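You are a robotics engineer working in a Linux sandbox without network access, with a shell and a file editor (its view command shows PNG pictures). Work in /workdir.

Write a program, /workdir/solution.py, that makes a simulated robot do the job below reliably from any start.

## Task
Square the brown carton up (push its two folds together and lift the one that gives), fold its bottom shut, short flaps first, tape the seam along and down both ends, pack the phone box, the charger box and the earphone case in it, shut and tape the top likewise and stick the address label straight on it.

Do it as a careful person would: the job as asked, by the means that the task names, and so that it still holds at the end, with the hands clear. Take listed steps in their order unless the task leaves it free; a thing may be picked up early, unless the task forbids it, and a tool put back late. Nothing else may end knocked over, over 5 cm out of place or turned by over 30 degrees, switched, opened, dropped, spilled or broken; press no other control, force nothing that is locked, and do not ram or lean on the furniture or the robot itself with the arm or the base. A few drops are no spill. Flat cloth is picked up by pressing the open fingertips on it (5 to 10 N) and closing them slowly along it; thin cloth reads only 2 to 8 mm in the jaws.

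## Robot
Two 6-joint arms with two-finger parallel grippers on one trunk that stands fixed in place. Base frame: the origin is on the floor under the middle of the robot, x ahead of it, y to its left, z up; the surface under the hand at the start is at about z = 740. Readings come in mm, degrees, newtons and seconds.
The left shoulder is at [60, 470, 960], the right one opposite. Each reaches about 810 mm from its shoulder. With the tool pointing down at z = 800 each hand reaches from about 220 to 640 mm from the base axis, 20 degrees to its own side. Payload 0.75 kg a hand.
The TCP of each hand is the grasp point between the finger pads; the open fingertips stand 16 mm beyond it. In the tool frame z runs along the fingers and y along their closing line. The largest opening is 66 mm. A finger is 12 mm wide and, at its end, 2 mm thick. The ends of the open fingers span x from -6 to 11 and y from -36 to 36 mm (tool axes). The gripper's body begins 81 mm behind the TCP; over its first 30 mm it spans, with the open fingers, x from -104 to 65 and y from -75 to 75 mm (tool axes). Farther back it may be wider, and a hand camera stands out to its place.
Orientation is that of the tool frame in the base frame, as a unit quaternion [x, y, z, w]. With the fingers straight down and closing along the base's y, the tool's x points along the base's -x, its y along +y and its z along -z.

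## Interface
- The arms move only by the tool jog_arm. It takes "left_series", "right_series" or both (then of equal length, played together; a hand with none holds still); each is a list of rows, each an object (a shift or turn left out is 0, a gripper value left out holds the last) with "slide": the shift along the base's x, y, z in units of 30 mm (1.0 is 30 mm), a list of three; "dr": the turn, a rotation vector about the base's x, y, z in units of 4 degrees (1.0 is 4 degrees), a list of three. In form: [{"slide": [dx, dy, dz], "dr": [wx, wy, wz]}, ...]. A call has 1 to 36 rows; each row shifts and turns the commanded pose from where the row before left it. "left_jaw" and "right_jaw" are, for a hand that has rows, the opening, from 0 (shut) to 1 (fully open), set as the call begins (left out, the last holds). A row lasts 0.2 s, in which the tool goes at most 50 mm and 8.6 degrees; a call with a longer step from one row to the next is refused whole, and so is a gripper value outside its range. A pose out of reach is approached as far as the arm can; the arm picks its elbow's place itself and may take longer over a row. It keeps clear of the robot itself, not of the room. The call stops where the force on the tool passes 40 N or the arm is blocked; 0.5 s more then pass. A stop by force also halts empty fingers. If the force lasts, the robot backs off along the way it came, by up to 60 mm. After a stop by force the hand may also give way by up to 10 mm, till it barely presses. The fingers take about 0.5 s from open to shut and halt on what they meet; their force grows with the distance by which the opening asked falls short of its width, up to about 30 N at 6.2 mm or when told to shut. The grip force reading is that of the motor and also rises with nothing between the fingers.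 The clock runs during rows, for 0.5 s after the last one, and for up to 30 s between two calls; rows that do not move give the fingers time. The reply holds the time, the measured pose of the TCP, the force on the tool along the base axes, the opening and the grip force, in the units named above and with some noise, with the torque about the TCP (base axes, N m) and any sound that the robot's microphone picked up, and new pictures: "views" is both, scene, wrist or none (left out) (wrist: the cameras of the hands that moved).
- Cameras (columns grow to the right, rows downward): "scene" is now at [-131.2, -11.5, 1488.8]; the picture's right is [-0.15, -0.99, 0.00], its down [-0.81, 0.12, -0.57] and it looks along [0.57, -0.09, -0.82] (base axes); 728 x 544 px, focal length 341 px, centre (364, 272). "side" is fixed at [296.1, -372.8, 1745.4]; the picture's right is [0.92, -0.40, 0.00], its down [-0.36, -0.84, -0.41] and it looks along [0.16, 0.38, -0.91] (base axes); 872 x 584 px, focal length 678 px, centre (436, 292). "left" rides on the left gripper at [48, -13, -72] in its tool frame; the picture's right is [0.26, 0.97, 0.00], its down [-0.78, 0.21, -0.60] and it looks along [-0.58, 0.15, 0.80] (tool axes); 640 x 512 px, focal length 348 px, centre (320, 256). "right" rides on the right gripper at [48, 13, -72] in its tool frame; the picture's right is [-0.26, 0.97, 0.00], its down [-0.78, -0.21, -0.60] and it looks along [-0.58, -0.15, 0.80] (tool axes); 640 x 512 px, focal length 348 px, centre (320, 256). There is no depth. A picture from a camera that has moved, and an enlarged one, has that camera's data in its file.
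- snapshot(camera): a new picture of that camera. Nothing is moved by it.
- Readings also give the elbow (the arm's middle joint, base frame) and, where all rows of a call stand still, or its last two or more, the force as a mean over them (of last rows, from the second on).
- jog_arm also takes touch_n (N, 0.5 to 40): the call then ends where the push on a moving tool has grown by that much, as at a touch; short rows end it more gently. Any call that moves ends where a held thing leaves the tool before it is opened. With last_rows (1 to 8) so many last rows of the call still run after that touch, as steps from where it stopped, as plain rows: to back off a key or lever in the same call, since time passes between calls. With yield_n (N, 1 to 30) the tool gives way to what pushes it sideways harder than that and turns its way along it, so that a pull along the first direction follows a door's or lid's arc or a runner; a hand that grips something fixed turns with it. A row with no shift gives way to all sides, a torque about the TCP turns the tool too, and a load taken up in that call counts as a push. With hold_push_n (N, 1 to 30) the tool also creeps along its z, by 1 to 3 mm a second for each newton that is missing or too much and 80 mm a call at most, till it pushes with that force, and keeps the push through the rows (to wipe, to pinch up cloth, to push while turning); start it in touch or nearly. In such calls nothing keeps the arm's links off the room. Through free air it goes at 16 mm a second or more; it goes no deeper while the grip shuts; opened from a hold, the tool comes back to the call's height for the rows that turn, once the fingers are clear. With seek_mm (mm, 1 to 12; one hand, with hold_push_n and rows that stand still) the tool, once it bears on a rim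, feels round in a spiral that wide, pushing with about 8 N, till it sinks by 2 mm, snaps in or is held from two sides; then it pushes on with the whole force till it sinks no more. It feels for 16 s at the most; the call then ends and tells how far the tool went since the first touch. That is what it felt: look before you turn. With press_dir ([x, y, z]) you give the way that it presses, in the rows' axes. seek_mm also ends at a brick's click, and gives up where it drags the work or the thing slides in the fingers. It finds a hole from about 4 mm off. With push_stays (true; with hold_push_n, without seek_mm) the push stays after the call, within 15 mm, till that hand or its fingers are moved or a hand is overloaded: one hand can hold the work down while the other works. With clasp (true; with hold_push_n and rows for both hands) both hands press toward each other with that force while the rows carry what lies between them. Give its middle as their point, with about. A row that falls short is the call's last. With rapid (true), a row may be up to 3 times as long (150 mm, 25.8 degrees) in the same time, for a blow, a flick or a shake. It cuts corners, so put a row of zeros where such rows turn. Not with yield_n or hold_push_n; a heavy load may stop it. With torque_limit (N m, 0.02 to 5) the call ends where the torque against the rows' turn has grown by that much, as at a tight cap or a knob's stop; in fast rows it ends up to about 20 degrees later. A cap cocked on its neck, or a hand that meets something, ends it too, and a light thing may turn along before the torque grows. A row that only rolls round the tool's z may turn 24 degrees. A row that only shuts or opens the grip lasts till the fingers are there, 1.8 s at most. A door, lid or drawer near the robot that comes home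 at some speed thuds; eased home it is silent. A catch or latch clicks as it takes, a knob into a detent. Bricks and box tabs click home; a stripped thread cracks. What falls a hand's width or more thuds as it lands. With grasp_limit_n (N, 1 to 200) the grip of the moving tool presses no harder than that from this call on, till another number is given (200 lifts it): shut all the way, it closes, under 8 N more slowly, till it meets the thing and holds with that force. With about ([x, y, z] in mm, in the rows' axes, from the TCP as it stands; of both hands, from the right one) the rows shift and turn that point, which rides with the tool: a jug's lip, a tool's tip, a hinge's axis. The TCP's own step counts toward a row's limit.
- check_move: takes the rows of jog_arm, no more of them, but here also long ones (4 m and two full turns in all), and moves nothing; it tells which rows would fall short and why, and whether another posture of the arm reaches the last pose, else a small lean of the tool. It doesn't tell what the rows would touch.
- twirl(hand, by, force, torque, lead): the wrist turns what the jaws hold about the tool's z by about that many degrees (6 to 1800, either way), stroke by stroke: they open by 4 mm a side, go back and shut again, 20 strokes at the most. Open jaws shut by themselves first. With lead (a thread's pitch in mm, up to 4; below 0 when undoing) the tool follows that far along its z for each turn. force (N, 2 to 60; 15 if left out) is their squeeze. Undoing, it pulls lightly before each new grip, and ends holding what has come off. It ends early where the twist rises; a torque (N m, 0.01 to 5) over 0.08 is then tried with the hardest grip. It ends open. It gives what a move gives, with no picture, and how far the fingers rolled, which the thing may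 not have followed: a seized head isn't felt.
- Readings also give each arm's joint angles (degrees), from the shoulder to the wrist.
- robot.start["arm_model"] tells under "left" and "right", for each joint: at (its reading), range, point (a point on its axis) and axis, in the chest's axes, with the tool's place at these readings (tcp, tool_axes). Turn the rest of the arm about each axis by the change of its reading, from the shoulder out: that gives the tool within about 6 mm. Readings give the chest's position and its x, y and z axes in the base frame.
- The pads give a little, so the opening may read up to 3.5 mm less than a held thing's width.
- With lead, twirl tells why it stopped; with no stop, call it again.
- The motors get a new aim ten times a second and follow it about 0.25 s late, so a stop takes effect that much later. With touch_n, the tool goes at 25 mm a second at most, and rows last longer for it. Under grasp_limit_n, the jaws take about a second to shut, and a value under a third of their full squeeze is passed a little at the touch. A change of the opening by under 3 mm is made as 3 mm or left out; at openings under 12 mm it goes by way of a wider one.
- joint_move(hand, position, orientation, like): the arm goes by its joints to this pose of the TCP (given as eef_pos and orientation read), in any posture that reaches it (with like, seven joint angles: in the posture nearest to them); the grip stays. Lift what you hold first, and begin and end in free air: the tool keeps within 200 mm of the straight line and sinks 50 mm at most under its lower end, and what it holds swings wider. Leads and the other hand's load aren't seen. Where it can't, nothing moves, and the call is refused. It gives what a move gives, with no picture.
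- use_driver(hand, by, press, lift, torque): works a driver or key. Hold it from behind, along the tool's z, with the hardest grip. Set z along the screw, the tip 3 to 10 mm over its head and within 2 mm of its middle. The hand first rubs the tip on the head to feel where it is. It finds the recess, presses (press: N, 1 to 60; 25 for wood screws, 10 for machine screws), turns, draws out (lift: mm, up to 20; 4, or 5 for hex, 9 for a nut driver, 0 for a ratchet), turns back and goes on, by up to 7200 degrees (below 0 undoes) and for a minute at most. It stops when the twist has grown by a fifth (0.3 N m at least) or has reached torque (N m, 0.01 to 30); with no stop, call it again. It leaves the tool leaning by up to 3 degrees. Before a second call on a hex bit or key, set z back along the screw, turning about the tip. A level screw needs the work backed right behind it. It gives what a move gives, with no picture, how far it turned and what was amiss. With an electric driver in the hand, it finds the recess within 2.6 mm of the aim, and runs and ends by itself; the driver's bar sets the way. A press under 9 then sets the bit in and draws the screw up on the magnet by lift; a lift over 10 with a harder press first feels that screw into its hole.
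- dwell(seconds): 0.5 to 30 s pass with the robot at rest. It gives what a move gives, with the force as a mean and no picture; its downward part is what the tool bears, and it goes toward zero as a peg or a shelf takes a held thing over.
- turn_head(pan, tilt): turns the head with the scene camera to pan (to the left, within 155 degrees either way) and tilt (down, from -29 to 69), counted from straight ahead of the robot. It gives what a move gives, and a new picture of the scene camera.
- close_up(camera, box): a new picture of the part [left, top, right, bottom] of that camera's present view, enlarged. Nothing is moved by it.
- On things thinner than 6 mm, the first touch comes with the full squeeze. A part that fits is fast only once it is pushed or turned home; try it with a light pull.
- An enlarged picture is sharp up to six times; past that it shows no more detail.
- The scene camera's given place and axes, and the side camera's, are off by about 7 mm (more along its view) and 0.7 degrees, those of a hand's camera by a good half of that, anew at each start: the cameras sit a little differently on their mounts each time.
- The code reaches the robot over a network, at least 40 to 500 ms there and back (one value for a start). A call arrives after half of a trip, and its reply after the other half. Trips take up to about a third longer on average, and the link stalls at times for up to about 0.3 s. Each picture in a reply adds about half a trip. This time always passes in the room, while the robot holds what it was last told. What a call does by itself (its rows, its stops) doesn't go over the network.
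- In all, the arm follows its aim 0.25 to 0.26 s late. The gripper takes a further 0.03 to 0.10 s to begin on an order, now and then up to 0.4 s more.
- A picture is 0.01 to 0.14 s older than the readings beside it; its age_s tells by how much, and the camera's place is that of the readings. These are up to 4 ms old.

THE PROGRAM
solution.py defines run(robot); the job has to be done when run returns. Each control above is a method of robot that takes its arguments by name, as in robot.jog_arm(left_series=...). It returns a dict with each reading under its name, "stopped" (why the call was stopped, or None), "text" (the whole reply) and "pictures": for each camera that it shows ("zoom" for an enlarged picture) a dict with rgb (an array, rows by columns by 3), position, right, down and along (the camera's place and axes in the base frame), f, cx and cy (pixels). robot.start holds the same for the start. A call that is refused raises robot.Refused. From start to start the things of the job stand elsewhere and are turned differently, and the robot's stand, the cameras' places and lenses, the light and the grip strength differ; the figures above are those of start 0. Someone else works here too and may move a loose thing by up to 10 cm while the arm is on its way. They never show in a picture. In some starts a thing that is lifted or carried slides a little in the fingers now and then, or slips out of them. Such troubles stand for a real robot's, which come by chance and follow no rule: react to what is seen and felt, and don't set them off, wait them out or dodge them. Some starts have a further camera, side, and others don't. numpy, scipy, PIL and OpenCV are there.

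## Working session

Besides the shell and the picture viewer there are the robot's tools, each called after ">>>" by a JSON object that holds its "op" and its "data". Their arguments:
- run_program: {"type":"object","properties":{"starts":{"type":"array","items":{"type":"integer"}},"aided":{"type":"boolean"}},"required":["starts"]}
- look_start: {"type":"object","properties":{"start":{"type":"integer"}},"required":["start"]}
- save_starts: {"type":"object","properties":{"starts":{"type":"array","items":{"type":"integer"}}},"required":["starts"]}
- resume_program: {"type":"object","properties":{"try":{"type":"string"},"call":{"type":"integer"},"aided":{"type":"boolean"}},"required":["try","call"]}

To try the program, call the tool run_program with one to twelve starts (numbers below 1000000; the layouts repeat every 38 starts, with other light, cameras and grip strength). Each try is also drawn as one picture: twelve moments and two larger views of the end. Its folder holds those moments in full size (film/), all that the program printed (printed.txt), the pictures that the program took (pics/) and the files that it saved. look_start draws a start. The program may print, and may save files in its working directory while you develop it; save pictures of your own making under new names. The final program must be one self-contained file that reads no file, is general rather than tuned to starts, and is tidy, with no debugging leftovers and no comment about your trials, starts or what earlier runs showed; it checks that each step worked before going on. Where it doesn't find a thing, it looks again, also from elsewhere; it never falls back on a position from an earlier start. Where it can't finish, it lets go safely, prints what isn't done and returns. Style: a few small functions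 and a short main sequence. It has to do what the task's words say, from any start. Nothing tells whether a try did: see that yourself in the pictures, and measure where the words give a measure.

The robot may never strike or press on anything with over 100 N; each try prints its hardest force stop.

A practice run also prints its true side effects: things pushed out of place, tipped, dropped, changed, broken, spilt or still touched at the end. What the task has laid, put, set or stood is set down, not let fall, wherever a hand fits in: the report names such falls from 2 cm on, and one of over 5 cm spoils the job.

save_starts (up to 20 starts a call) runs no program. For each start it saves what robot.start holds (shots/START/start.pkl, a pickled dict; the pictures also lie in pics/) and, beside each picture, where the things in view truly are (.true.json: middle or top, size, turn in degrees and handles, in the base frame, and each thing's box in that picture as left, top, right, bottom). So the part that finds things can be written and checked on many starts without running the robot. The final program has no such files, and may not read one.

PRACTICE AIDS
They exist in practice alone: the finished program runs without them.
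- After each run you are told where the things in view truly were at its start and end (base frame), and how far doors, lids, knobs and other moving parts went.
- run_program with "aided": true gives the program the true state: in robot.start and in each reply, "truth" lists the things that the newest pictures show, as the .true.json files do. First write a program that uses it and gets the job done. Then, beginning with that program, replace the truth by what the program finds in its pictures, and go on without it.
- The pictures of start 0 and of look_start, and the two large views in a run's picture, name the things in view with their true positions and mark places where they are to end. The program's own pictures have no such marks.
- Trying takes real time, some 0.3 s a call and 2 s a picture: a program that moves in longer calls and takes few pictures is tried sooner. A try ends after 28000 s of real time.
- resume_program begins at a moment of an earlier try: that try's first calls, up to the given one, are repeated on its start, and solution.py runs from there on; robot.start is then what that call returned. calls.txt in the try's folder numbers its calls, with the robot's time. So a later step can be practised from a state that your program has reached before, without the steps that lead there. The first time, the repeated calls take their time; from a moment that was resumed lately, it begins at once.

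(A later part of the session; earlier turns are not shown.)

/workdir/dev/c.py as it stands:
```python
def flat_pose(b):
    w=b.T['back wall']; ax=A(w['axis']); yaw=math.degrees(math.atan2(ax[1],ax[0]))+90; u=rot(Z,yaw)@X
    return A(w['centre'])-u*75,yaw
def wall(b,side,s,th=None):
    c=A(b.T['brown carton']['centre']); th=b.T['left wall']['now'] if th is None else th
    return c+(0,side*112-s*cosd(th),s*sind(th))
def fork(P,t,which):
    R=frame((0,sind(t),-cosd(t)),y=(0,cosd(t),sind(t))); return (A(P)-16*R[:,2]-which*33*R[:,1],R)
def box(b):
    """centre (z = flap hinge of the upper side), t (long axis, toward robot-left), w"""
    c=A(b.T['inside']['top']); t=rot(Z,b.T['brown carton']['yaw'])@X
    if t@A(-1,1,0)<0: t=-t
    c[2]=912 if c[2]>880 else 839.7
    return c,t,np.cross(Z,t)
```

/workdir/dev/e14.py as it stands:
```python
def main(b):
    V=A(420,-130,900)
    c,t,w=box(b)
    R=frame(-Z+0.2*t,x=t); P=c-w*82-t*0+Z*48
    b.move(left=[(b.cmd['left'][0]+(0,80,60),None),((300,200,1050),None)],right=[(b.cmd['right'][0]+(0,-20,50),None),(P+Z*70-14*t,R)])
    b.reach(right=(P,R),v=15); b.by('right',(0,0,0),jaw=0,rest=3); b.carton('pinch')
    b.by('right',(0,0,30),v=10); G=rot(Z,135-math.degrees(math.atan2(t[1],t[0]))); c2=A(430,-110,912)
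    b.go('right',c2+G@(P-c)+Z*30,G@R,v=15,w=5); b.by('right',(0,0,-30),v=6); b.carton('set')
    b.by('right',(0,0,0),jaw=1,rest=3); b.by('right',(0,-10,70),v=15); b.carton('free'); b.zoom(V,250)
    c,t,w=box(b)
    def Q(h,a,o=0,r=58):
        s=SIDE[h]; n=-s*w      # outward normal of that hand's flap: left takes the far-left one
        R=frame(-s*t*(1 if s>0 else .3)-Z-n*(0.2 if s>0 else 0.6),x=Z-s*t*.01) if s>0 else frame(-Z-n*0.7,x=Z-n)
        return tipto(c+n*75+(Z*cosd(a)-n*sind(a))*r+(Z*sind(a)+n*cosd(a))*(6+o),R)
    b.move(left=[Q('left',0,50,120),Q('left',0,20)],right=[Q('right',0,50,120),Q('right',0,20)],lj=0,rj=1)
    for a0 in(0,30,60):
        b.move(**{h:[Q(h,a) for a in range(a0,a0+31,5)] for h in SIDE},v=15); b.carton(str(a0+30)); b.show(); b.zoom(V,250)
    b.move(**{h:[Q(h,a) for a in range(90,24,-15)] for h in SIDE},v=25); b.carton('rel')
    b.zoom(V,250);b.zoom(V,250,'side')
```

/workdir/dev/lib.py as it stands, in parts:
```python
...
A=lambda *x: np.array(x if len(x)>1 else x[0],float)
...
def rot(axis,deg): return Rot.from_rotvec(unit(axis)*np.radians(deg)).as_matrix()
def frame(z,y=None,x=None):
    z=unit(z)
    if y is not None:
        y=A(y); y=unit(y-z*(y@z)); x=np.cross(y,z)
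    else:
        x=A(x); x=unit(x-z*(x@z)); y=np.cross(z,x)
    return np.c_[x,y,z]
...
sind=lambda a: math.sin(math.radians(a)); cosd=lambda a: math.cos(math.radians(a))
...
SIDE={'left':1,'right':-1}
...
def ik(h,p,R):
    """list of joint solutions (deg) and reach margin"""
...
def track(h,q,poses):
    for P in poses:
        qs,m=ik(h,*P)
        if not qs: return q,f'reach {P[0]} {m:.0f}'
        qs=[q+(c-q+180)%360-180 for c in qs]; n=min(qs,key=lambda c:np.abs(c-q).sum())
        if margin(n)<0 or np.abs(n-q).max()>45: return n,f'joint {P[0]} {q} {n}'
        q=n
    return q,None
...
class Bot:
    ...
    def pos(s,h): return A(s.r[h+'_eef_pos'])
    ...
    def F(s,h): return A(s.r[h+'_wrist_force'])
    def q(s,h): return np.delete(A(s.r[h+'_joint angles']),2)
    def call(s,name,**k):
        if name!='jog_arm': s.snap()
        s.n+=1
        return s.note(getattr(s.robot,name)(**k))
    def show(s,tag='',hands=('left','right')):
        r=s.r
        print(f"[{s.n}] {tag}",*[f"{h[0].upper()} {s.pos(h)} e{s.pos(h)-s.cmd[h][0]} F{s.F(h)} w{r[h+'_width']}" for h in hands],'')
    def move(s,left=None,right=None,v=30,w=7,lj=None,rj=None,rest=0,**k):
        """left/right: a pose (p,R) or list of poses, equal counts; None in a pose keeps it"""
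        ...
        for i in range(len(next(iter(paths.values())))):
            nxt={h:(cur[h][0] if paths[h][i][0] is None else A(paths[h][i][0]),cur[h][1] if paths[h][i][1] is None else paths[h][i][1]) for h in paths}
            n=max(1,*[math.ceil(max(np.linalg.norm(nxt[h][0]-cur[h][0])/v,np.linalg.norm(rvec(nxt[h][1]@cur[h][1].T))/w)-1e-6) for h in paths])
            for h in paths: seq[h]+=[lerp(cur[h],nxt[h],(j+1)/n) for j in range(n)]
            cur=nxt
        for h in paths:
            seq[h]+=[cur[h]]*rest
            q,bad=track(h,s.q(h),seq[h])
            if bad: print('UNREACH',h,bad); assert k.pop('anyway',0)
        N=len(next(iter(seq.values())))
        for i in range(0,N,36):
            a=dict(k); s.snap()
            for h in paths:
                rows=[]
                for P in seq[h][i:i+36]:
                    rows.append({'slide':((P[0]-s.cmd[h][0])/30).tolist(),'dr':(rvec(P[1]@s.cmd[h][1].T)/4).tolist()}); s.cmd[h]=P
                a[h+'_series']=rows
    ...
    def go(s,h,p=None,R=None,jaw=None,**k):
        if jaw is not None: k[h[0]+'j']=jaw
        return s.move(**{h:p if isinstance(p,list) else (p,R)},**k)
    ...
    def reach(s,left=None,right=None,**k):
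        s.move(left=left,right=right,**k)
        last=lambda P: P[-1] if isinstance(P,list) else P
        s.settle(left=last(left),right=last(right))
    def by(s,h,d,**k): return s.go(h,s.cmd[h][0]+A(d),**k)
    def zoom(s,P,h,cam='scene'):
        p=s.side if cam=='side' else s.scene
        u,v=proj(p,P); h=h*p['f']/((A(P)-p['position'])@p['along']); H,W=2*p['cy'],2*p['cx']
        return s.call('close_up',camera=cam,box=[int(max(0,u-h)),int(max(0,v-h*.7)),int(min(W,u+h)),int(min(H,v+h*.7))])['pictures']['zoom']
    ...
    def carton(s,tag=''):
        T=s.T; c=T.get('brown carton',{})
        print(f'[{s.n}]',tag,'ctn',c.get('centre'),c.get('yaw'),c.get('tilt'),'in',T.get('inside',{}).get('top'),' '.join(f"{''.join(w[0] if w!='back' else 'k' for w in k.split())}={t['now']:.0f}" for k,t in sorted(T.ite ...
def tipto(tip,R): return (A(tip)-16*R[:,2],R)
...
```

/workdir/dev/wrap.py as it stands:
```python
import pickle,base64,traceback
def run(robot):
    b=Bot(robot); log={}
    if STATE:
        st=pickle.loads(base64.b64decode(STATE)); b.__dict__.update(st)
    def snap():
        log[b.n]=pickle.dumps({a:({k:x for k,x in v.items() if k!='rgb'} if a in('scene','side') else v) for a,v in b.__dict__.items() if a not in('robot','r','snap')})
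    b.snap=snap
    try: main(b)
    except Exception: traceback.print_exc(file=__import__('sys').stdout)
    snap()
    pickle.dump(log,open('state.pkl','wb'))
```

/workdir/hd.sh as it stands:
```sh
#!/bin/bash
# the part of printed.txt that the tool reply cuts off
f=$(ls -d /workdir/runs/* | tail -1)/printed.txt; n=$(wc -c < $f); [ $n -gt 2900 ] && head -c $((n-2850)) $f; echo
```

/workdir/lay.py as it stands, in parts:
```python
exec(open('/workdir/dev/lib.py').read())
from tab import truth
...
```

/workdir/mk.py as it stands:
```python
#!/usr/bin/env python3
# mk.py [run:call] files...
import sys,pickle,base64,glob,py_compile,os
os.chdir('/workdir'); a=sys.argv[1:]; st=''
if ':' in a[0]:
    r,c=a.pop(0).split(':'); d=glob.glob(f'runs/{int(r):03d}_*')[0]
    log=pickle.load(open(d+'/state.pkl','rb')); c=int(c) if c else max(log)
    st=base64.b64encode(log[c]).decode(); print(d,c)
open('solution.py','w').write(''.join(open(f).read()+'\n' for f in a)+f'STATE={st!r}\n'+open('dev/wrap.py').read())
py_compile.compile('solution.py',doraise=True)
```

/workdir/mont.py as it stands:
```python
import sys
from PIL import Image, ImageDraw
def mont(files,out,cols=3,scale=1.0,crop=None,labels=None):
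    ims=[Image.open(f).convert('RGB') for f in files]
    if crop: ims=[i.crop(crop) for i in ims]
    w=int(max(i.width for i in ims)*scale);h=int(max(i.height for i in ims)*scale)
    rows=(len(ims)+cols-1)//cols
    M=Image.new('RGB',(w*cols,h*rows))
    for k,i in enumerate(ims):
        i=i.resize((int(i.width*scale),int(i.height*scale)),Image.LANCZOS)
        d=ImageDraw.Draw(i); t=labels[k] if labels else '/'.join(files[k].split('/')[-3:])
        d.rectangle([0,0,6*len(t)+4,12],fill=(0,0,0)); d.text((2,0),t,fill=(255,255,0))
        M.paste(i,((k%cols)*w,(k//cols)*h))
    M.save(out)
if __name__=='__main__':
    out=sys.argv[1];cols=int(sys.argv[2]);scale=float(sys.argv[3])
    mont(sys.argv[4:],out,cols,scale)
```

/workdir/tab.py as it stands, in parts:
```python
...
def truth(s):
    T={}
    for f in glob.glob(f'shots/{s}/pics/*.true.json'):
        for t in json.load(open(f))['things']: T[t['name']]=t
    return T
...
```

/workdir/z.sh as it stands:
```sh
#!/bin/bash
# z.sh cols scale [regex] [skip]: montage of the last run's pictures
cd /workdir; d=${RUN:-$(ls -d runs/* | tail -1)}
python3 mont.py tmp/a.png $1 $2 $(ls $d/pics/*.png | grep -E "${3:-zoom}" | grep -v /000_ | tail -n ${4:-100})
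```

View /workdir/tmp/a.png

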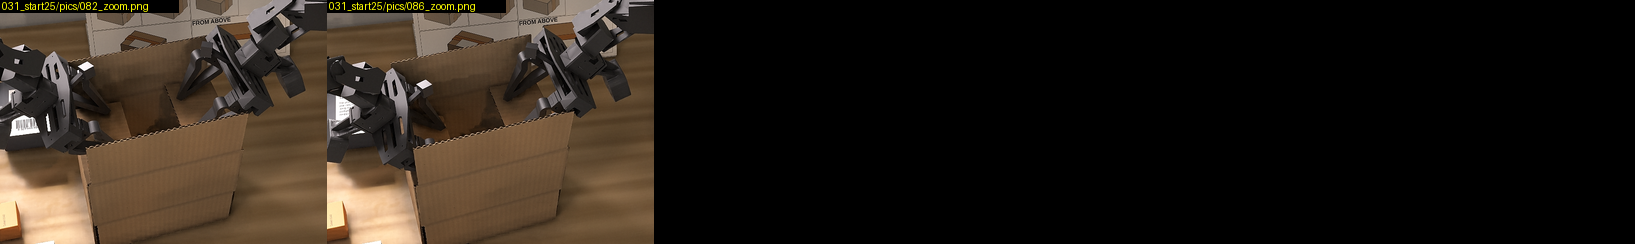

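```bash
cd /workdir && cat > dry.py <<'E'
#!/usr/bin/env python3
"""kinematic dry run of solution.py: only reach/joint problems are printed"""
import sys,io,contextlib,pickle,base64,os
os.chdir('/workdir/tmp'); G={}; exec(open('../solution.py').read(),G); globals().update({k:G[k] for k in('A','Rot','ik','track','np','SIDE','margin')})
st=pickle.loads(base64.b64decode(G['STATE'])) if G['STATE'] else None
class Fake:
    def __init__(s):
        d=pickle.load(open('../shots/25/start.pkl','rb')); s.start=dict(d); s.P={}; s.q={}; s.pics=d['pictures']
        if not st:
            sys.path.insert(0,'..'); os.chdir('..'); from tab import truth; s.start['truth']=list(truth(25).values()); os.chdir('tmp')
        for h in SIDE:
            s.P[h]=st['cmd'][h] if st else (A(d[h+'_eef_pos']),Rot.from_quat(d[h+'_orientation']).as_matrix())
            s.q[h]=st['qs'][h] if st and 'qs' in st else ik(h,*s.P[h])[0][0]
        s.start.update(s.out())
    def out(s):
        r={'stopped':None,'text':'','pictures':dict(s.pics,zoom=s.pics['scene'])}
        for h in SIDE:
            r.update({h+'_eef_pos':s.P[h][0],h+'_orientation':Rot.from_matrix(s.P[h][1]).as_quat(),h+'_wrist_force':[0,0,0],h+'_wrist_torque':[0,0,0],h+'_width':20,h+'_grip_force':0,h+'_joint angles':np.insert(s.q[h],2,0)})
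        return r
    def jog_arm(s,**k):
        for h in SIDE:
            for row in k.get(h+'_series',[]):
                s.P[h]=(s.P[h][0]+30*A(row['slide']),Rot.from_rotvec(np.radians(4*A(row['dr']))).as_matrix()@s.P[h][1]); s.q[h]=track(h,s.q[h],[s.P[h]])[0]
        return s.out()
    def __getattr__(s,n): return lambda **k: s.out()
G['DRY']=True
buf=io.StringIO()
with contextlib.redirect_stdout(buf): G['run'](Fake())
L=buf.getvalue().split('\n'); bad=[l for l in L if 'UNREACH' in l]
print(*bad,sep='\n')
if 'Traceback' in buf.getvalue(): print(*L[-8:],sep='\n')
print('dry done')
E
chmod +x dry.py
python3 - <<'E'
s=open('dev/lib.py').read()
s=s.replace("if bad: print('UNREACH',h,bad); assert k.pop('anyway',0)","if bad: print('UNREACH',s.n,h,bad,'line',[f.lineno for f in __import__('traceback').extract_stack() if f.name=='main']); assert globals().get('DRY')")
open('dev/lib.py','w').write(s)
s=open('dev/wrap.py').read()
s=s.replace("    def snap():\n","    def snap():\n        b.qs={h:b.q(h) for h in SIDE}\n")
open('dev/wrap.py','w').write(s)
s=open('mk.py').read()
s+="os.system('python3 dry.py')\n"
open('mk.py','w').write(s)
s=open('dev/e14.py').read()
s=s.replace("R=frame(-Z+0.2*t,x=t); P=c-w*82-t*0+Z*48","R=frame(-Z+0.4*t,x=t); P=c-w*82-t*0+Z*48").replace("Z*70-14*t","Z*60-24*t").replace("c2=A(430,-110,912)","c2=A(420,-120,912)")
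open('dev/e14.py','w').write(s)
E
./mk.py 31:59 dev/lib.py dev/c.py dev/e14.py
```

```text
UNREACH 63 right reach [482.6 -74.8 990. ] -1 line [166]
UNREACH 64 right reach [478. -62. 984.] -20 line [166]
UNREACH 65 right reach [478. -62. 960.] -12 line [167]
UNREACH 66 right reach [478. -64. 974.] -16 line [167]
UNREACH 68 left reach [ 502.   -34.6 1044.3] -13 line [173]
UNREACH 68 right reach [ 467.   -74.7 1030.8] -12 line [173]
UNREACH 69 left reach [500.2 -83.5 981.2] -25 line [175]
UNREACH 69 right joint [ 309.6 -118.2  983.1] [ 69.5   3.8 107.4 -37.3  57.1 260. ] [ 68.1   4.6 106.3 -37.   56.5 258.6] line [175]
UNREACH 71 left reach [460.7 -88.4 976.4] 0 line [175]
UNREACH 71 right joint [ 349.1 -113.4  978.3] [ 62.9   8.6 102.  -36.   53.9 253.6] [ 62.9   8.6 102.  -36.   53.9 253.6] line [175]
UNREACH 73 right joint [ 372.3 -110.5  959.3] [ 60.1  12.3 100.7 -36.5  50.4 252.8] [ 60.1  12.3 100.7 -36.5  50.4 252.8] line [175]
UNREACH 75 left reach [460.7 -88.4 976.4] 0 line [176]
UNREACH 75 right joint [ 383.  -109.2  931.1] [ 58.9  15.6 101.7 -38.6  46.3 255.1] [ 58.9  15.6 101.7 -38.6  46.3 255.1] line [176]
dry done
runs/031_start25 59
```

```bash
cd /workdir && cat > dev/e14.py <<'E'
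def main(b):
    V=A(420,-130,900)
    c,t,w=box(b)
    R=frame(-Z+0.3*t,x=-t); P=c+w*77-t*0+Z*48
    b.move(left=[(b.cmd['left'][0]+(0,80,60),None),((300,200,1050),None)],right=[(b.cmd['right'][0]+(0,-20,50),None),(P+Z*60-18*t,frame(-Z+0.3*t,x=t))])
    R=frame(-Z+0.3*t,x=t)
    b.reach(right=(P,R),v=15); b.by('right',(0,0,0),jaw=0,rest=3); b.carton('pinch')
    b.by('right',(0,0,25),v=10); G=rot(Z,135-math.degrees(math.atan2(t[1],t[0]))); c2=A(430,-100,912)
    b.go('right',c2+G@(P-c)+Z*25,G@R,v=15,w=5); b.by('right',(0,0,-25),v=6); b.carton('set')
    b.by('right',(0,0,0),jaw=1,rest=3); b.by('right',(10,-10,70),v=15); b.carton('free'); b.zoom(V,250)
    if 'DRY' in globals(): b.T['inside']['top']=[430,-100,906]; b.T['brown carton']['yaw']=135
    c,t,w=box(b)
    def Q(h,a,o=0,r=58):
        s=SIDE[h]; n=-s*w      # outward normal of that hand's flap: left takes the far-left one
        R=frame((0.1,-1,-0.9),x=Z) if s>0 else frame(-Z-n*0.8,x=Z-n)
        return tipto(c+n*75+(Z*cosd(a)-n*sind(a))*r+(Z*sind(a)+n*cosd(a))*(6+o),R)
    b.move(left=[Q('left',0,50,100),Q('left',0,20)],right=[Q('right',0,50,120),Q('right',0,20)],lj=0,rj=1)
    for a0 in(0,30,60):
        b.move(**{h:[Q(h,a) for a in range(a0,a0+31,5)] for h in SIDE},v=15); b.carton(str(a0+30)); b.show(); b.zoom(V,250)
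    b.move(**{h:[Q(h,a) for a in range(90,24,-15)] for h in SIDE},v=25); b.carton('rel')
    b.zoom(V,250);b.zoom(V,250,'side')
E
./mk.py 31:59 dev/lib.py dev/c.py dev/e14.py
```

```text
UNREACH 68 right joint [ 330.3 -199.7 1044.5] [ 42.6 -16.4 118.4   6.7  41.1 167.2] [ 45.  -18.1 120.2  -0.   39.2 180. ] line [175]
UNREACH 69 right joint [ 358.6 -171.4  982.5] [ 45.   -8.4 123.4  -0.   26.3 180. ] [ 45.   -6.6 121.5  -0.   26.5 180. ] line [177]
UNREACH 71 right joint [ 386.7 -143.3  977.7] [ 45.    0.9 113.8  -0.   26.7 180. ] [ 45.    0.9 113.8  -0.   26.7 180. ] line [177]
UNREACH 73 right joint [ 403.3 -126.7  958.7] [ 45.    6.5 110.6  -0.   24.3 180. ] [ 45.    6.5 110.6  -0.   24.3 180. ] line [177]
UNREACH 75 right joint [ 410.9 -119.1  930.5] [ 45.   10.9 110.6  -0.   19.9 180. ] [ 45.   10.9 110.6  -0.   19.9 180. ] line [178]
dry done
runs/031_start25 59
```

```bash
cd /workdir && sed -i 's/R=frame((0.1,-1,-0.9),x=Z) if s>0 else frame(-Z-n\*0.8,x=Z-n)/R=frame((0.1,-1,-0.8),x=-Z) if s>0 else frame(-Z-n*1.1,x=-Z)/' dev/e14.py && ./mk.py 31:59 dev/lib.py dev/c.py dev/e14.py
```

```text
dry done
runs/031_start25 59
```

>>> {"op": "resume_program", "data": {"try": "031_start25", "call": 59, "aided": true}}

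```text
start 25: the program ran to its end; ended at 163 s after 16 calls; force stops 0; side effects: post carton front bottom is still touched; post carton back bottom is still touched; picture: runs/033_start25/film.png
truly, at the start (base frame, mm): brown carton middle [430.0, -145.0, 742.0], turned -90.0 degrees; phone box middle [320.0, 80.0, 757.0], turned -88.0 degrees; brown carton inside top [388.0, -145.0, 818.0], turned -90.0 degrees; charger box middle [396.0, 152.0, 757.0], turned 4.0 degrees; earphone case middle [604.0, -40.0, 752.0], turned -114.0 degrees; address label middle [585.0, 80.0, 815.0], turned -90.0 degrees; brown carton back wall middle [430.0, -295.0, 751.0], turned to 178.0 degrees (shut 90.0, open 0.0); brown carton back top flap middle [516.0, -295.0, 751.0], turned to 0.0 degrees (shut 90.0, open 0.0); brown carton back bottom flap middle [344.0, -295.0, 751.0], turned to 0.0 degrees (shut 90.0, open 0.0); brown carton front top flap middle [516.0, -145.0, 742.0], turned to 0.0 degrees (shut 90.0, open 0.0); brown carton left wall middle [430.0, -110.0, 748.0], turned to 2.0 degrees (shut 90.0, open 0.0); brown carton left top flap middle [512.0, -110.0, 748.0], turned to 0.0 degrees (shut 90.0, open 0.0); brown carton front bottom flap middle [344.0, -145.0, 742.0], turned to 0.0 degrees (shut 90.0, open 0.0); brown carton left bottom flap middle [348.0, -110.0, 748.0], turned to 0.0 degrees (shut 90.0, open 0.0); blue tape gun middle [464.0, -543.0, 769.0], turned 5.0 degrees; yellow test lead middle [325.0, 336.0, 743.0]
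truly, at the end (base frame, mm): brown carton middle [415.0, -142.0, 864.0], turned -42.0 degrees; phone box middle [306.0, 128.0, 757.0], turned -88.0 degrees; brown carton inside top [466.0, -85.0, 906.0], turned -42.0 degrees; charger box middle [396.0, 152.0, 757.0], turned 4.0 degrees; earphone case middle [604.0, -40.0, 752.0], turned -114.0 degrees; address label middle [585.0, 80.0, 815.0], turned -90.0 degrees; brown carton back bottom flap middle [517.0, -29.0, 950.0], turned to 1.7 degrees (shut 90.0, open 0.0); brown carton front bottom flap middle [416.0, -141.0, 950.0], turned to 2.6 degrees (shut 90.0, open 0.0); brown carton back wall middle [518.0, -28.0, 864.0], turned to 90.3 degrees (shut 90.0, open 0.0); brown carton left bottom flap middle [408.0, -33.0, 927.0], turned to 60.3 degrees (shut 90.0, open 0.0); brown carton right bottom flap middle [528.0, -141.0, 934.0], turned to 48.2 degrees (shut 90.0, open 0.0); brown carton left wall middle [383.0, -10.0, 864.0], turned to 89.7 degrees (shut 90.0, open 0.0); brown carton front top flap middle [415.0, -142.0, 778.0], turned to -0.2 degrees (shut 90.0, open 0.0); brown carton right wall middle [550.0, -160.0, 864.0], turned to 89.7 degrees (shut 90.0, open 0.0); brown carton back top flap middle [518.0, -29.0, 778.0], turned to 1.0 degrees (shut 90.0, open 0.0); brown carton left top flap middle [383.0, -10.0, 782.0], turned to -0.2 degrees (shut 90.0, open 0.0)
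truly, parts that move: brown carton back wall turns from 90 (shut) to 0 (open) degrees: 178 at the start, 90.2 to 178 on the way, 90.3 at the end; brown carton back top flap turns from 90 (shut) to 0 (open) degrees: 0 at the start, 0 to 1 on the way, 1 at the end; brown carton back bottom flap turns from 90 (shut) to 0 (open) degrees: 0 at the start, -10 to 3.4 on the way, 1.7 at the end; brown carton front top flap turns from 90 (shut) to 0 (open) degrees: 0 at the start, -0.2 to 1.8 on the way, -0.2 at the end; brown carton left wall turns from 90 (shut) to 0 (open) degrees: 2 at the start, 2 to 89.8 on the way, 89.7 at the end; brown carton left top flap turns from 90 (shut) to 0 (open) degrees: 0 at the start, -0.2 to 0 on the way, -0.2 at the end; brown carton front bottom flap turns from 90 (shut) to 0 (open) degrees: 0 at the start, -1.8 to 4.4 on the way, 2.6 at the end; brown carton left bottom flap turns from 90 (shut) to 0 (open) degrees: 0 at the start, 0 to 60.4 on the way, 60.3 at the end
[65] pinch ctn [331.0, -116.0, 864.0] -80.0 90 in [407.0, -103.0, 906.0] kbf=-10 ktf=1 kw=93 ftf=1 lbf=60 lw=87 rbf=48 rw=87
[68] set ctn [372.0, -152.0, 872.0] -42.0 92 in [425.0, -95.0, 912.0] kbf=-10 ktf=1 kw=94 fbf=-1 ftf=1 lbf=60 lw=86 rbf=48 rw=86
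[70] free ctn [367.0, -152.0, 864.0] -43.0 90 in [419.0, -96.0, 906.0] kbf=-10 ktf=1 kw=94 fbf=-1 ftf=1 lbf=60 lw=86 rbf=48 rw=86
[73] 30 ctn [394.0, -151.0, 864.0] -41.0 90 in [445.0, -94.0, 906.0] kbf=3 ktf=1 kw=91 fbf=4 ftf=1 lbf=60 lw=89 rbf=48 rw=89
[73]  L [490.4 -15.4 975.4] e[37.7 30.7  0.2] F[6.9 5.6 4.4] w0.0 R [ 372.8 -146.3  971.4] e[-3.2 -4.2 -4.6] F[-12.4 -11.5   0.6] w66.1 
STOP 75 stopped in row 7 (left hand): the arm was blocked; the commanded pose is now the measured 
[75]  L [513.   -5.8 970.6] e[0. 0. 0.] F[ 3.9 -2.2  1.4] w0.0 R [ 385.8 -134.2  947.2] e[0. 0. 0.] F[-1.6 -0.9 -0.2] w66.1 
[75]  ctn [415.0, -142.0, 864.0] -42.0 90 in [466.0, -85.0, 906.0] kbf=2 ktf=1 kw=90 fbf=3 lbf=60 lw=90 rbf=48 rw=90
Traceback (most recent call last):
  File "solution.py", line 191, in run
    try: main(b)
         ~~~~^^^
  File "solution.py", line 177, in main
    b.move(**{h:[Q(h,a) for a in range(a0,a0+31,5)] for h in SIDE},v=15); b.carton(str(a0+30)); b.show(); b.zoom(V,250)
    ~~~~~~^^^^^^^^^^^^^^^^^^^^^^^^^^^^^^^^^^^^^^^^^^^^^^^^^^^^^^^^^^^^^^
  File "solution.py", line 107, in move
    if 'touch_n' not in k and 'torque_limit' not in k: s.show(); s.carton(); raise RuntimeError('stop')
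                                                                             ^^^^^^^^^^^^^^^^^^^^^^^^^^
RuntimeError: stop
```

```bash
cd /workdir && ./z.sh 3 0.55 zoom 6
```

```text
(no output)
```

View /workdir/tmp/a.png

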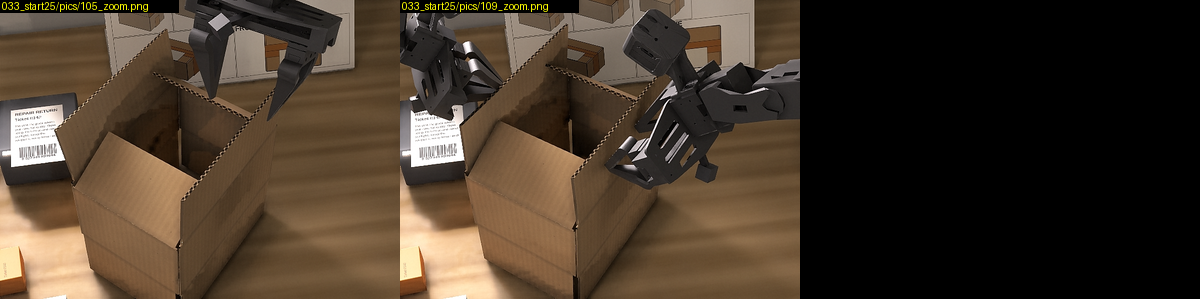

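```bash
cd /workdir
cat > dev/e15.py <<'E'
def main(b):
    V=A(450,-150,900)
    c,t,w=box(b); R=frame(-Z,y=-t)
    hinge=c-t*110-Z*4+w*0
    P=lambda d,z:(hinge+t*d+Z*(z+16),R)
    b.go('right',[P(20,100),P(20,62)],jaw=1)
    b.reach(right=P(22,58))
    b.go('right',*P(22,0),v=8); b.carton('0'); b.show(hands=['right'])
    b.go('right',*P(20,-28),v=8); b.carton('-28'); b.show(hands=['right']); b.zoom(V,200)
    for j in (0.7,0.5,0.35,0.2,0.1):
        b.go('right',*P(max(3,j*33-8),-28),jaw=j,rest=2); b.carton(str(j)); b.show(hands=['right'])
    b.zoom(V,200)
    b.go('right',*P(22,-28),jaw=1,rest=2); b.go('right',*P(22,70),v=10); b.carton('rel')
    b.go('right',*P(22,-28),v=8); b.go('right',*P(3,-28),jaw=.2,rest=2); b.call('dwell',seconds=20); b.carton('dwell')
    b.go('right',*P(22,-28),jaw=1,rest=2); b.go('right',*P(22,70),v=10); b.carton('rel')
    b.call('dwell',seconds=20); b.carton('dwell')
E
./mk.py 33:70 dev/lib.py dev/c.py dev/e15.py
```

```text
dry done
runs/033_start25 70
```

>>> {"op": "resume_program", "data": {"try": "033_start25", "call": 70, "aided": true}}

```text
start 25: the program ran to its end; ended at 228 s after 22 calls; force stops 0; side effects: none; picture: runs/034_start25/film.png
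truly, at the start (base frame, mm): brown carton middle [430.0, -145.0, 742.0], turned -90.0 degrees; phone box middle [320.0, 80.0, 757.0], turned -88.0 degrees; brown carton inside top [388.0, -145.0, 818.0], turned -90.0 degrees; charger box middle [396.0, 152.0, 757.0], turned 4.0 degrees; earphone case middle [604.0, -40.0, 752.0], turned -114.0 degrees; address label middle [585.0, 80.0, 815.0], turned -90.0 degrees; brown carton back wall middle [430.0, -295.0, 751.0], turned to 178.0 degrees (shut 90.0, open 0.0); brown carton back top flap middle [516.0, -295.0, 751.0], turned to 0.0 degrees (shut 90.0, open 0.0); brown carton back bottom flap middle [344.0, -295.0, 751.0], turned to 0.0 degrees (shut 90.0, open 0.0); brown carton front top flap middle [516.0, -145.0, 742.0], turned to 0.0 degrees (shut 90.0, open 0.0); brown carton left wall middle [430.0, -110.0, 748.0], turned to 2.0 degrees (shut 90.0, open 0.0); brown carton left top flap middle [512.0, -110.0, 748.0], turned to 0.0 degrees (shut 90.0, open 0.0); brown carton front bottom flap middle [344.0, -145.0, 742.0], turned to 0.0 degrees (shut 90.0, open 0.0); brown carton left bottom flap middle [348.0, -110.0, 748.0], turned to 0.0 degrees (shut 90.0, open 0.0); blue tape gun middle [464.0, -543.0, 769.0], turned 5.0 degrees; yellow test lead middle [325.0, 336.0, 743.0]
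truly, at the end (base frame, mm): brown carton middle [371.0, -170.0, 864.0], turned -35.0 degrees; phone box middle [306.0, 128.0, 757.0], turned -88.0 degrees; brown carton inside top [415.0, -107.0, 906.0], turned -35.0 degrees; charger box middle [396.0, 152.0, 757.0], turned 4.0 degrees; earphone case middle [604.0, -40.0, 752.0], turned -114.0 degrees; address label middle [585.0, 80.0, 815.0], turned -90.0 degrees; brown carton right bottom flap middle [491.0, -159.0, 938.0], turned to 39.4 degrees (shut 90.0, open 0.0); brown carton back bottom flap middle [470.0, -45.0, 950.0], turned to -10.1 degrees (shut 90.0, open 0.0); brown carton front bottom flap middle [370.0, -171.0, 950.0], turned to -1.5 degrees (shut 90.0, open 0.0); brown carton right wall middle [511.0, -174.0, 864.0], turned to 86.3 degrees (shut 90.0, open 0.0); brown carton back wall middle [467.0, -50.0, 864.0], turned to 93.7 degrees (shut 90.0, open 0.0); brown carton left bottom flap middle [353.0, -67.0, 927.0], turned to 59.9 degrees (shut 90.0, open 0.0); brown carton right top flap middle [510.0, -174.0, 782.0], turned to -0.1 degrees (shut 90.0, open 0.0); brown carton left wall middle [327.0, -46.0, 864.0], turned to 86.3 degrees (shut 90.0, open 0.0); brown carton back top flap middle [466.0, -51.0, 778.0], turned to 0.9 degrees (shut 90.0, open 0.0); brown carton front top flap middle [371.0, -170.0, 778.0], turned to 1.2 degrees (shut 90.0, open 0.0)
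truly, parts that move: brown carton back wall turns from 90 (shut) to 0 (open) degrees: 178 at the start, 90.5 to 178 on the way, 93.7 at the end; brown carton back top flap turns from 90 (shut) to 0 (open) degrees: 0 at the start, 0 to 0.9 on the way, 0.9 at the end; brown carton back bottom flap turns from 90 (shut) to 0 (open) degrees: 0 at the start, -10.1 to 0 on the way, -10.1 at the end; brown carton front top flap turns from 90 (shut) to 0 (open) degrees: 0 at the start, 0 to 1.8 on the way, 1.2 at the end; brown carton left wall turns from 90 (shut) to 0 (open) degrees: 2 at the start, 2 to 89.5 on the way, 86.3 at the end; brown carton left top flap turns from 90 (shut) to 0 (open) degrees: 0 at the start, -0.2 to 0 on the way, -0.2 at the end; brown carton front bottom flap turns from 90 (shut) to 0 (open) degrees: 0 at the start, -1.8 to 0.1 on the way, -1.5 at the end; brown carton left bottom flap turns from 90 (shut) to 0 (open) degrees: 0 at the start, 0 to 60.3 on the way, 59.9 at the end
[76] 0 ctn [367.0, -152.0, 864.0] -43.0 90 in [419.0, -96.0, 906.0] kbf=-10 ktf=1 kw=94 fbf=-1 ftf=1 lbf=60 lw=86 rbf=48 rw=86
[76]  R [ 485.2 -154.8  920.2] e[ 1.8  1.2 -3.8] F[8.8 5.9 1.2] w66.1 
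[77] -28 ctn [367.0, -152.0, 864.0] -43.0 90 in [419.0, -96.0, 906.0] kbf=-10 ktf=1 kw=94 fbf=-1 ftf=1 lbf=60 lw=86 rbf=48 rw=86
[77]  R [ 485.5 -154.7  899.9] e[0.7 2.7 3.9] F[1.5 0.8 4.2] w66.1 
[79] 0.7 ctn [365.0, -156.0, 864.0] -40.0 90 in [414.0, -98.0, 906.0] kbf=-10 ktf=1 kw=94 fbf=-1 ftf=1 lbf=60 lw=86 rbf=39 rw=86
[79]  R [ 487.  -156.8  897.9] e[-1.4  3.9  1.9] F[-2.3 -0.3  2. ] w46.2 
[80] 0.5 ctn [368.0, -167.0, 871.0] -37.0 90 in [417.0, -108.0, 913.0] kbf=-10 ktf=1 kw=94 fbf=-1 ftf=2 lbf=60 lw=86 rbf=35 rw=86
[80]  R [ 495.6 -165.1  899.6] e[2.4 0.1 3.6] F[1.1 0.  5.6] w33.9 
[81] 0.35 ctn [370.0, -169.0, 872.0] -37.0 90 in [418.0, -110.0, 915.0] kbf=-10 kw=94 fbf=-1 ftf=1 lbf=60 lw=86 rbf=29 rw=86
[81]  R [ 501.2 -169.   903.3] e[ 4.3 -0.4  7.3] F[-6.4 -6.   4.2] w26.2 
[82] 0.2 ctn [370.0, -169.0, 872.0] -37.0 90 in [419.0, -110.0, 915.0] kbf=-10 ktf=1 kw=94 fbf=-1 ftf=1 lbf=60 lw=86 rbf=30 rw=86
[82]  R [ 501.6 -169.   903.3] e[ 4.3 -0.   7.3] F[-2.  -1.6  6.3] w25.9 
[83] 0.1 ctn [370.0, -169.0, 872.0] -37.0 90 in [419.0, -110.0, 915.0] kbf=-10 ktf=1 kw=94 fbf=-1 ftf=1 lbf=60 lw=86 rbf=30 rw=86
[83]  R [ 501.7 -169.   903.2] e[ 4.4 -0.   7.2] F[-1.3 -2.2  7.7] w25.9 
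[86] rel ctn [369.0, -167.0, 864.0] -37.0 90 in [415.0, -106.0, 906.0] kbf=-10 ktf=1 kw=94 fbf=-1 ftf=1 lbf=60 lw=86 rbf=38 rw=86
[89] dwell ctn [352.0, -155.0, 901.0] -36.0 88 in [415.0, -108.0, 940.0] kbf=-10 ktf=1 kw=94 fbf=-2 ftf=1 lbf=60 lw=86 rbf=39 rw=86
[91] rel ctn [371.0, -170.0, 864.0] -35.0 90 in [415.0, -107.0, 906.0] kbf=-10 ktf=1 kw=94 fbf=-2 ftf=1 lbf=60 lw=86 rbf=39 rw=86
[92] dwell ctn [371.0, -170.0, 864.0] -35.0 90 in [415.0, -107.0, 906.0] kbf=-10 ktf=1 kw=94 fbf=-2 ftf=1 lbf=60 lw=86 rbf=39 rw=86
```

```bash
cd /workdir && ./hd.sh; ./z.sh 3 0.55 zoom 2
```

```text
(no output)
```

View /workdir/tmp/a.png

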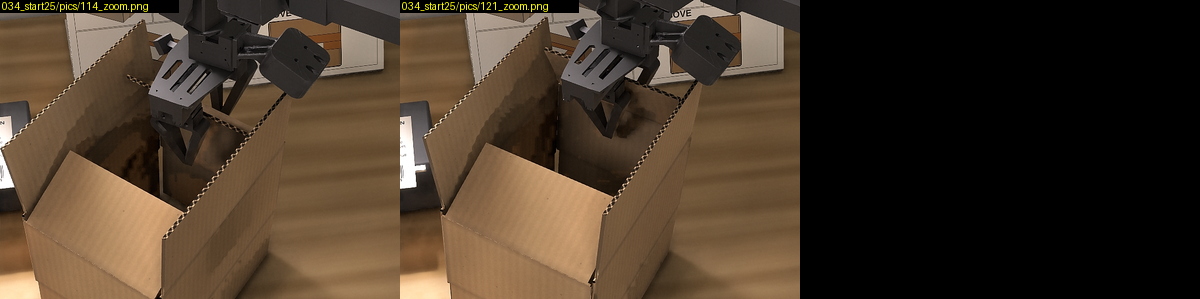

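```bash
cd /workdir && cat > dev/e15.py <<'E'
def main(b):
    V=A(450,-150,900)
    c,t,w=box(b); R=frame(-Z,y=-t)
    hinge=c-t*110-Z*4-w*10
    P=lambda d,z:(hinge+t*d+Z*(z+16),R)
    f=lambda tag:print(b.n,tag,b.T['right bottom flap']['now'],b.T['brown carton']['centre'],b.F('right'),b.pos('right')-b.cmd['right'][0],b.r['right_width'])
    b.go('right',[P(5,100),P(5,62)],jaw=1)
    b.reach(right=P(5,58))
    b.go('right',[P(5,25),P(20,0)],v=8); f('0')
    b.call('dwell',seconds=20); b.go('right',[P(5,25),P(5,60)],v=10); f('rel')
    b.go('right',[P(5,25),P(20,0),P(15,-28)],v=8); f('-28'); b.zoom(V,200)
    b.go('right',[P(20,0),P(5,25),P(5,60)],v=10); f('rel')
    b.go('right',[P(5,25),P(20,0),P(15,-28)],v=8); f('-28')
    b.call('dwell',seconds=20); b.go('right',[P(20,0),P(5,25),P(5,60)],v=10); f('rel')
    b.go('right',[P(5,25),P(20,0),P(15,-28)],v=8); f('-28')
    for j in (0.7,0.5,0.35,0.2,0.1):
        b.go('right',*P(max(3,j*33-8),-28),jaw=j,rest=2); f(j)
    b.zoom(V,200)
    b.go('right',*P(15,-28),jaw=1,rest=2); b.go('right',[P(20,0),P(5,25),P(5,60)],v=10); f('rel')
    b.call('dwell',seconds=20); f('dwell')
E
./mk.py 33:70 dev/lib.py dev/c.py dev/e15.py
```

```text
dry done
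runs/033_start25 70
```

>>> {"op": "resume_program", "data": {"try": "033_start25", "call": 70, "aided": true}}

```text
start 25: the program ran to its end; ended at 255 s after 24 calls; force stops 0; side effects: none; picture: runs/035_start25/film.png
truly, at the start (base frame, mm): brown carton middle [430.0, -145.0, 742.0], turned -90.0 degrees; phone box middle [320.0, 80.0, 757.0], turned -88.0 degrees; brown carton inside top [388.0, -145.0, 818.0], turned -90.0 degrees; charger box middle [396.0, 152.0, 757.0], turned 4.0 degrees; earphone case middle [604.0, -40.0, 752.0], turned -114.0 degrees; address label middle [585.0, 80.0, 815.0], turned -90.0 degrees; brown carton back wall middle [430.0, -295.0, 751.0], turned to 178.0 degrees (shut 90.0, open 0.0); brown carton back top flap middle [516.0, -295.0, 751.0], turned to 0.0 degrees (shut 90.0, open 0.0); brown carton back bottom flap middle [344.0, -295.0, 751.0], turned to 0.0 degrees (shut 90.0, open 0.0); brown carton front top flap middle [516.0, -145.0, 742.0], turned to 0.0 degrees (shut 90.0, open 0.0); brown carton left wall middle [430.0, -110.0, 748.0], turned to 2.0 degrees (shut 90.0, open 0.0); brown carton left top flap middle [512.0, -110.0, 748.0], turned to 0.0 degrees (shut 90.0, open 0.0); brown carton front bottom flap middle [344.0, -145.0, 742.0], turned to 0.0 degrees (shut 90.0, open 0.0); brown carton left bottom flap middle [348.0, -110.0, 748.0], turned to 0.0 degrees (shut 90.0, open 0.0); blue tape gun middle [464.0, -543.0, 769.0], turned 5.0 degrees; yellow test lead middle [325.0, 336.0, 743.0]
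truly, at the end (base frame, mm): brown carton middle [347.0, -134.0, 864.0], turned -44.0 degrees; phone box middle [306.0, 128.0, 757.0], turned -88.0 degrees; brown carton inside top [401.0, -79.0, 906.0], turned -44.0 degrees; charger box middle [396.0, 152.0, 757.0], turned 4.0 degrees; earphone case middle [604.0, -40.0, 752.0], turned -114.0 degrees; address label middle [585.0, 80.0, 815.0], turned -90.0 degrees; brown carton right bottom flap middle [464.0, -139.0, 932.0], turned to 50.6 degrees (shut 90.0, open 0.0); brown carton right wall middle [484.0, -161.0, 864.0], turned to 86.3 degrees (shut 90.0, open 0.0); brown carton back bottom flap middle [466.0, -26.0, 950.0], turned to -10.2 degrees (shut 90.0, open 0.0); brown carton front bottom flap middle [347.0, -135.0, 950.0], turned to -1.4 degrees (shut 90.0, open 0.0); brown carton back wall middle [461.0, -31.0, 864.0], turned to 93.7 degrees (shut 90.0, open 0.0); brown carton left bottom flap middle [347.0, -29.0, 927.0], turned to 60.0 degrees (shut 90.0, open 0.0); brown carton right top flap middle [484.0, -161.0, 782.0], turned to -0.0 degrees (shut 90.0, open 0.0); brown carton left wall middle [324.0, -4.0, 864.0], turned to 86.3 degrees (shut 90.0, open 0.0); brown carton back top flap middle [461.0, -31.0, 778.0], turned to 0.9 degrees (shut 90.0, open 0.0); brown carton front top flap middle [348.0, -134.0, 778.0], turned to 0.9 degrees (shut 90.0, open 0.0)
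truly, parts that move: brown carton back wall turns from 90 (shut) to 0 (open) degrees: 178 at the start, 92.6 to 178 on the way, 93.7 at the end; brown carton back top flap turns from 90 (shut) to 0 (open) degrees: 0 at the start, 0 to 1 on the way, 0.9 at the end; brown carton back bottom flap turns from 90 (shut) to 0 (open) degrees: 0 at the start, -10.2 to 0 on the way, -10.2 at the end; brown carton front top flap turns from 90 (shut) to 0 (open) degrees: 0 at the start, 0 to 1.4 on the way, 0.9 at the end; brown carton left wall turns from 90 (shut) to 0 (open) degrees: 2 at the start, 2 to 87.4 on the way, 86.3 at the end; brown carton left top flap turns from 90 (shut) to 0 (open) degrees: 0 at the start, -0.2 to 0 on the way, -0.2 at the end; brown carton front bottom flap turns from 90 (shut) to 0 (open) degrees: 0 at the start, -1.4 to 0 on the way, -1.4 at the end; brown carton left bottom flap turns from 90 (shut) to 0 (open) degrees: 0 at the start, 0 to 60.2 on the way, 60 at the end
76 0 66.7 [367.0, -152.0, 864.0] [18.2 12.1  2.7] [ 0.2 -0.6 27.4] 65.8
78 rel 48.4 [363.0, -148.0, 864.0] [-8.1 -5.6 -3. ] [-3.1  2.6 36. ] 66.1
79 -28 86.3 [364.0, -148.0, 864.0] [12.8 10.3  4.5] [-5.5  4.8 32.8] 66.1
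81 rel 49.2 [356.0, -142.0, 864.0] [-5.1 -3.7 -0.6] [-2.5  3.6 36.7] 66.1
82 -28 84.9 [358.0, -141.0, 864.0] [11.2 10.8  4.8] [-5.3  6.  33.6] 66.1
84 rel 49.2 [352.0, -136.0, 864.0] [-8.1 -5.7 -1.6] [-3.   2.3 36.8] 66.1
85 -28 86.1 [354.0, -136.0, 864.0] [11.4 10.6  5.1] [-6.5  5.5 32.4] 66.1
86 0.7 88.1 [361.0, -141.0, 866.0] [7.4 7.  2.2] [-6.5  5.2 31.8] 46.2
87 0.5 83.0 [371.0, -151.0, 865.0] [-8.2 -4.5 -0.5] [-6.   2.8 35.2] 33.2
88 0.35 82.3 [376.0, -156.0, 865.0] [-9.  -4.9 -0.6] [-7.3  4.4 36.2] 23.4
89 0.2 76.2 [380.0, -160.0, 864.0] [-12.3  -8.2  -0.5] [-6.   4.3 40.1] 13.6
90 0.1 75.8 [381.0, -160.0, 864.0] [3.7 3.  4.4] [-5.   4.1 39.9] 7.7
93 rel 50.6 [347.0, -134.0, 864.0] [-7.1 -5.9 -1.8] [-2.   1.4 34.8] 66.1
94 dwell 50.6 [347.0, -134.0, 864.0] [-1.  -1.   0.6] [-1.2  2.2 37.1] 66.1
```

```bash
cd /workdir && sed -i "s/b.go('right',\[P(5,100),P(5,62)\],jaw=1)/r=b.go('right',[P(5,100),P(5,62)],jaw=1); print(r['text'][:400], r['stopped'], [k for k in r if 'left' not in k and 'right' not in k]); b.sync('right')/" dev/e15.py && ./mk.py 33:70 dev/lib.py dev/c.py dev/e15.py
```

```text
dry done
runs/033_start25 70
```

>>> {"op": "resume_program", "data": {"try": "033_start25", "call": 70, "aided": true}}

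```text
start 25: the program ran to its end; ended at 227 s after 18 calls; force stops 0; side effects: post carton right is still touched; post carton right bottom is still touched; picture: runs/036_start25/film.png
truly, at the start (base frame, mm): brown carton middle [430.0, -145.0, 742.0], turned -90.0 degrees; phone box middle [320.0, 80.0, 757.0], turned -88.0 degrees; brown carton inside top [388.0, -145.0, 818.0], turned -90.0 degrees; charger box middle [396.0, 152.0, 757.0], turned 4.0 degrees; earphone case middle [604.0, -40.0, 752.0], turned -114.0 degrees; address label middle [585.0, 80.0, 815.0], turned -90.0 degrees; brown carton back wall middle [430.0, -295.0, 751.0], turned to 178.0 degrees (shut 90.0, open 0.0); brown carton back top flap middle [516.0, -295.0, 751.0], turned to 0.0 degrees (shut 90.0, open 0.0); brown carton back bottom flap middle [344.0, -295.0, 751.0], turned to 0.0 degrees (shut 90.0, open 0.0); brown carton front top flap middle [516.0, -145.0, 742.0], turned to 0.0 degrees (shut 90.0, open 0.0); brown carton left wall middle [430.0, -110.0, 748.0], turned to 2.0 degrees (shut 90.0, open 0.0); brown carton left top flap middle [512.0, -110.0, 748.0], turned to 0.0 degrees (shut 90.0, open 0.0); brown carton front bottom flap middle [344.0, -145.0, 742.0], turned to 0.0 degrees (shut 90.0, open 0.0); brown carton left bottom flap middle [348.0, -110.0, 748.0], turned to 0.0 degrees (shut 90.0, open 0.0); blue tape gun middle [464.0, -543.0, 769.0], turned 5.0 degrees; yellow test lead middle [325.0, 336.0, 743.0]
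truly, at the end (base frame, mm): brown carton middle [369.0, -161.0, 865.0], turned -41.0 degrees; phone box middle [306.0, 128.0, 757.0], turned -88.0 degrees; brown carton inside top [419.0, -103.0, 907.0], turned -41.0 degrees; charger box middle [396.0, 152.0, 757.0], turned 4.0 degrees; earphone case middle [604.0, -40.0, 752.0], turned -114.0 degrees; address label middle [585.0, 80.0, 815.0], turned -90.0 degrees; brown carton right bottom flap middle [488.0, -162.0, 880.0], turned to 141.3 degrees (shut 90.0, open 0.0); brown carton right wall middle [506.0, -178.0, 866.0], turned to 88.1 degrees (shut 90.0, open 0.0); brown carton right top flap middle [506.0, -179.0, 783.0], turned to -0.0 degrees (shut 90.0, open 0.0); brown carton back wall middle [474.0, -49.0, 865.0], turned to 91.9 degrees (shut 90.0, open 0.0); brown carton back bottom flap middle [478.0, -43.0, 950.0], turned to -10.7 degrees (shut 90.0, open 0.0); brown carton front bottom flap middle [368.0, -162.0, 951.0], turned to -1.4 degrees (shut 90.0, open 0.0); brown carton back top flap middle [474.0, -49.0, 778.0], turned to 0.5 degrees (shut 90.0, open 0.0); brown carton front top flap middle [370.0, -161.0, 778.0], turned to 1.0 degrees (shut 90.0, open 0.0); brown carton left bottom flap middle [361.0, -54.0, 928.0], turned to 60.0 degrees (shut 90.0, open 0.0); brown carton left wall middle [337.0, -32.0, 864.0], turned to 88.1 degrees (shut 90.0, open 0.0)
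truly, parts that move: brown carton back wall turns from 90 (shut) to 0 (open) degrees: 178 at the start, 91.9 to 178 on the way, 91.9 at the end; brown carton back top flap turns from 90 (shut) to 0 (open) degrees: 0 at the start, 0 to 1 on the way, 0.5 at the end; brown carton back bottom flap turns from 90 (shut) to 0 (open) degrees: 0 at the start, -10.7 to 0 on the way, -10.7 at the end; brown carton front top flap turns from 90 (shut) to 0 (open) degrees: 0 at the start, 0 to 1.4 on the way, 1 at the end; brown carton left wall turns from 90 (shut) to 0 (open) degrees: 2 at the start, 2 to 88.1 on the way, 88.1 at the end; brown carton left top flap turns from 90 (shut) to 0 (open) degrees: 0 at the start, -0.2 to 0 on the way, -0.2 at the end; brown carton front bottom flap turns from 90 (shut) to 0 (open) degrees: 0 at the start, -1.4 to 0 on the way, -1.4 at the end; brown carton left bottom flap turns from 90 (shut) to 0 (open) degrees: 0 at the start, 0 to 60.2 on the way, 60 at the end
time: 153.3
left_eef_pos: [301.1, 201.1, 1050.7]
left_orientation: [0.669, -0.626, 0.29, 0.275]
left_wrist_force: [3.7, -2.4, -0.7]
left_wrist_torque: [0.05, -0.02, 0.02]
left_width: 65.8
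left_grip_force: 0.1
left_joint angles: [27.9, -16.3, 0.0, 121.3, 48.3, 57.0, 100.8]
left_elbow: [36.1, 483.1, 1264.7]
right_eef_pos: [498.4, -157.8, 1016.5]
right_orientation: [0.905, 0.426, -0.022, 0.004]
right None ['stopped', 'text', 'time', 'chest position', 'chest axes', 'head pan, tilt', 'truth', 'pictures']
76 0 81.9 [367.0, -152.0, 864.0] [12.4  5.8  8.8] [ 6.9 -7.2  8.8] 65.8
78 rel 48.4 [364.0, -150.0, 864.0] [-14.1  -9.5  -5.1] [ 1.2 -1.4  7.1] 66.1
79 -28 112.3 [365.0, -149.0, 864.0] [6.3 3.4 6.1] [ 4.4 -4.9 13. ] 65.8
81 rel 59.5 [364.0, -149.0, 864.0] [-13.1 -10.1  -4.2] [1.  0.2 6.9] 66.1
82 -28 115.3 [363.0, -147.0, 864.0] [4.5 2.1 6.9] [ 4.3 -3.5 10.8] 65.8
84 rel 69.8 [363.0, -147.0, 864.0] [-13.8  -9.   -4. ] [ 0.7 -0.9  8.1] 66.1
85 -28 124.4 [360.0, -144.0, 864.0] [9.8 7.3 4.8] [ 1.8 -3.8  4.1] 66.1
86 0.7 124.5 [366.0, -150.0, 864.0] [8.3 6.4 2.3] [ 0.6 -1.9  3.7] 45.8
87 0.5 129.8 [369.0, -156.0, 864.0] [-5.4 -2.9  0.6] [-0.8 -2.5  4. ] 33.9
STOP 88 stopped in row 3 (right hand): the held thing left the tool; the commanded pose is now the
[88]  L [ 300.7  201.8 1052.4] e[0.7 1.8 2.4] F[ 0.3  0.1 -0.4] w65.8 R [ 502.6 -163.5  901.5] e[0. 0. 0.] F[-2.5 -1.8 -0.5] w23.1 
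[88]  ctn [369.0, -161.0, 865.0] -41.0 90 in [419.0, -103.0, 907.0] kbf=-11 ktf=0 kw=92 fbf=-1 ftf=1 lbf=60 lw=88 rbf=141 rw=88
Traceback (most recent call last):
  File "solution.py", line 190, in run
    try: main(b)
         ~~~~^^^
  File "solution.py", line 175, in main
    b.go('right',*P(max(3,j*33-8),-28),jaw=j,rest=2); f(j)
    ~~~~^^^^^^^^^^^^^^^^^^^^^^^^^^^^^^^^^^^^^^^^^^^^
  File "solution.py", line 112, in go
    return s.move(**{h:p if isinstance(p,list) else (p,R)},**k)
           ~~~~~~^^^^^^^^^^^^^^^^^^^^^^^^^^^^^^^^^^^^^^^^^^^^^^
  File "solution.py", line 107, in move
    if 'touch_n' not in k and 'torque_limit' not in k: s.show(); s.carton(); raise RuntimeError('stop')
                                                                             ^^^^^^^^^^^^^^^^^^^^^^^^^^
RuntimeError: stop
```

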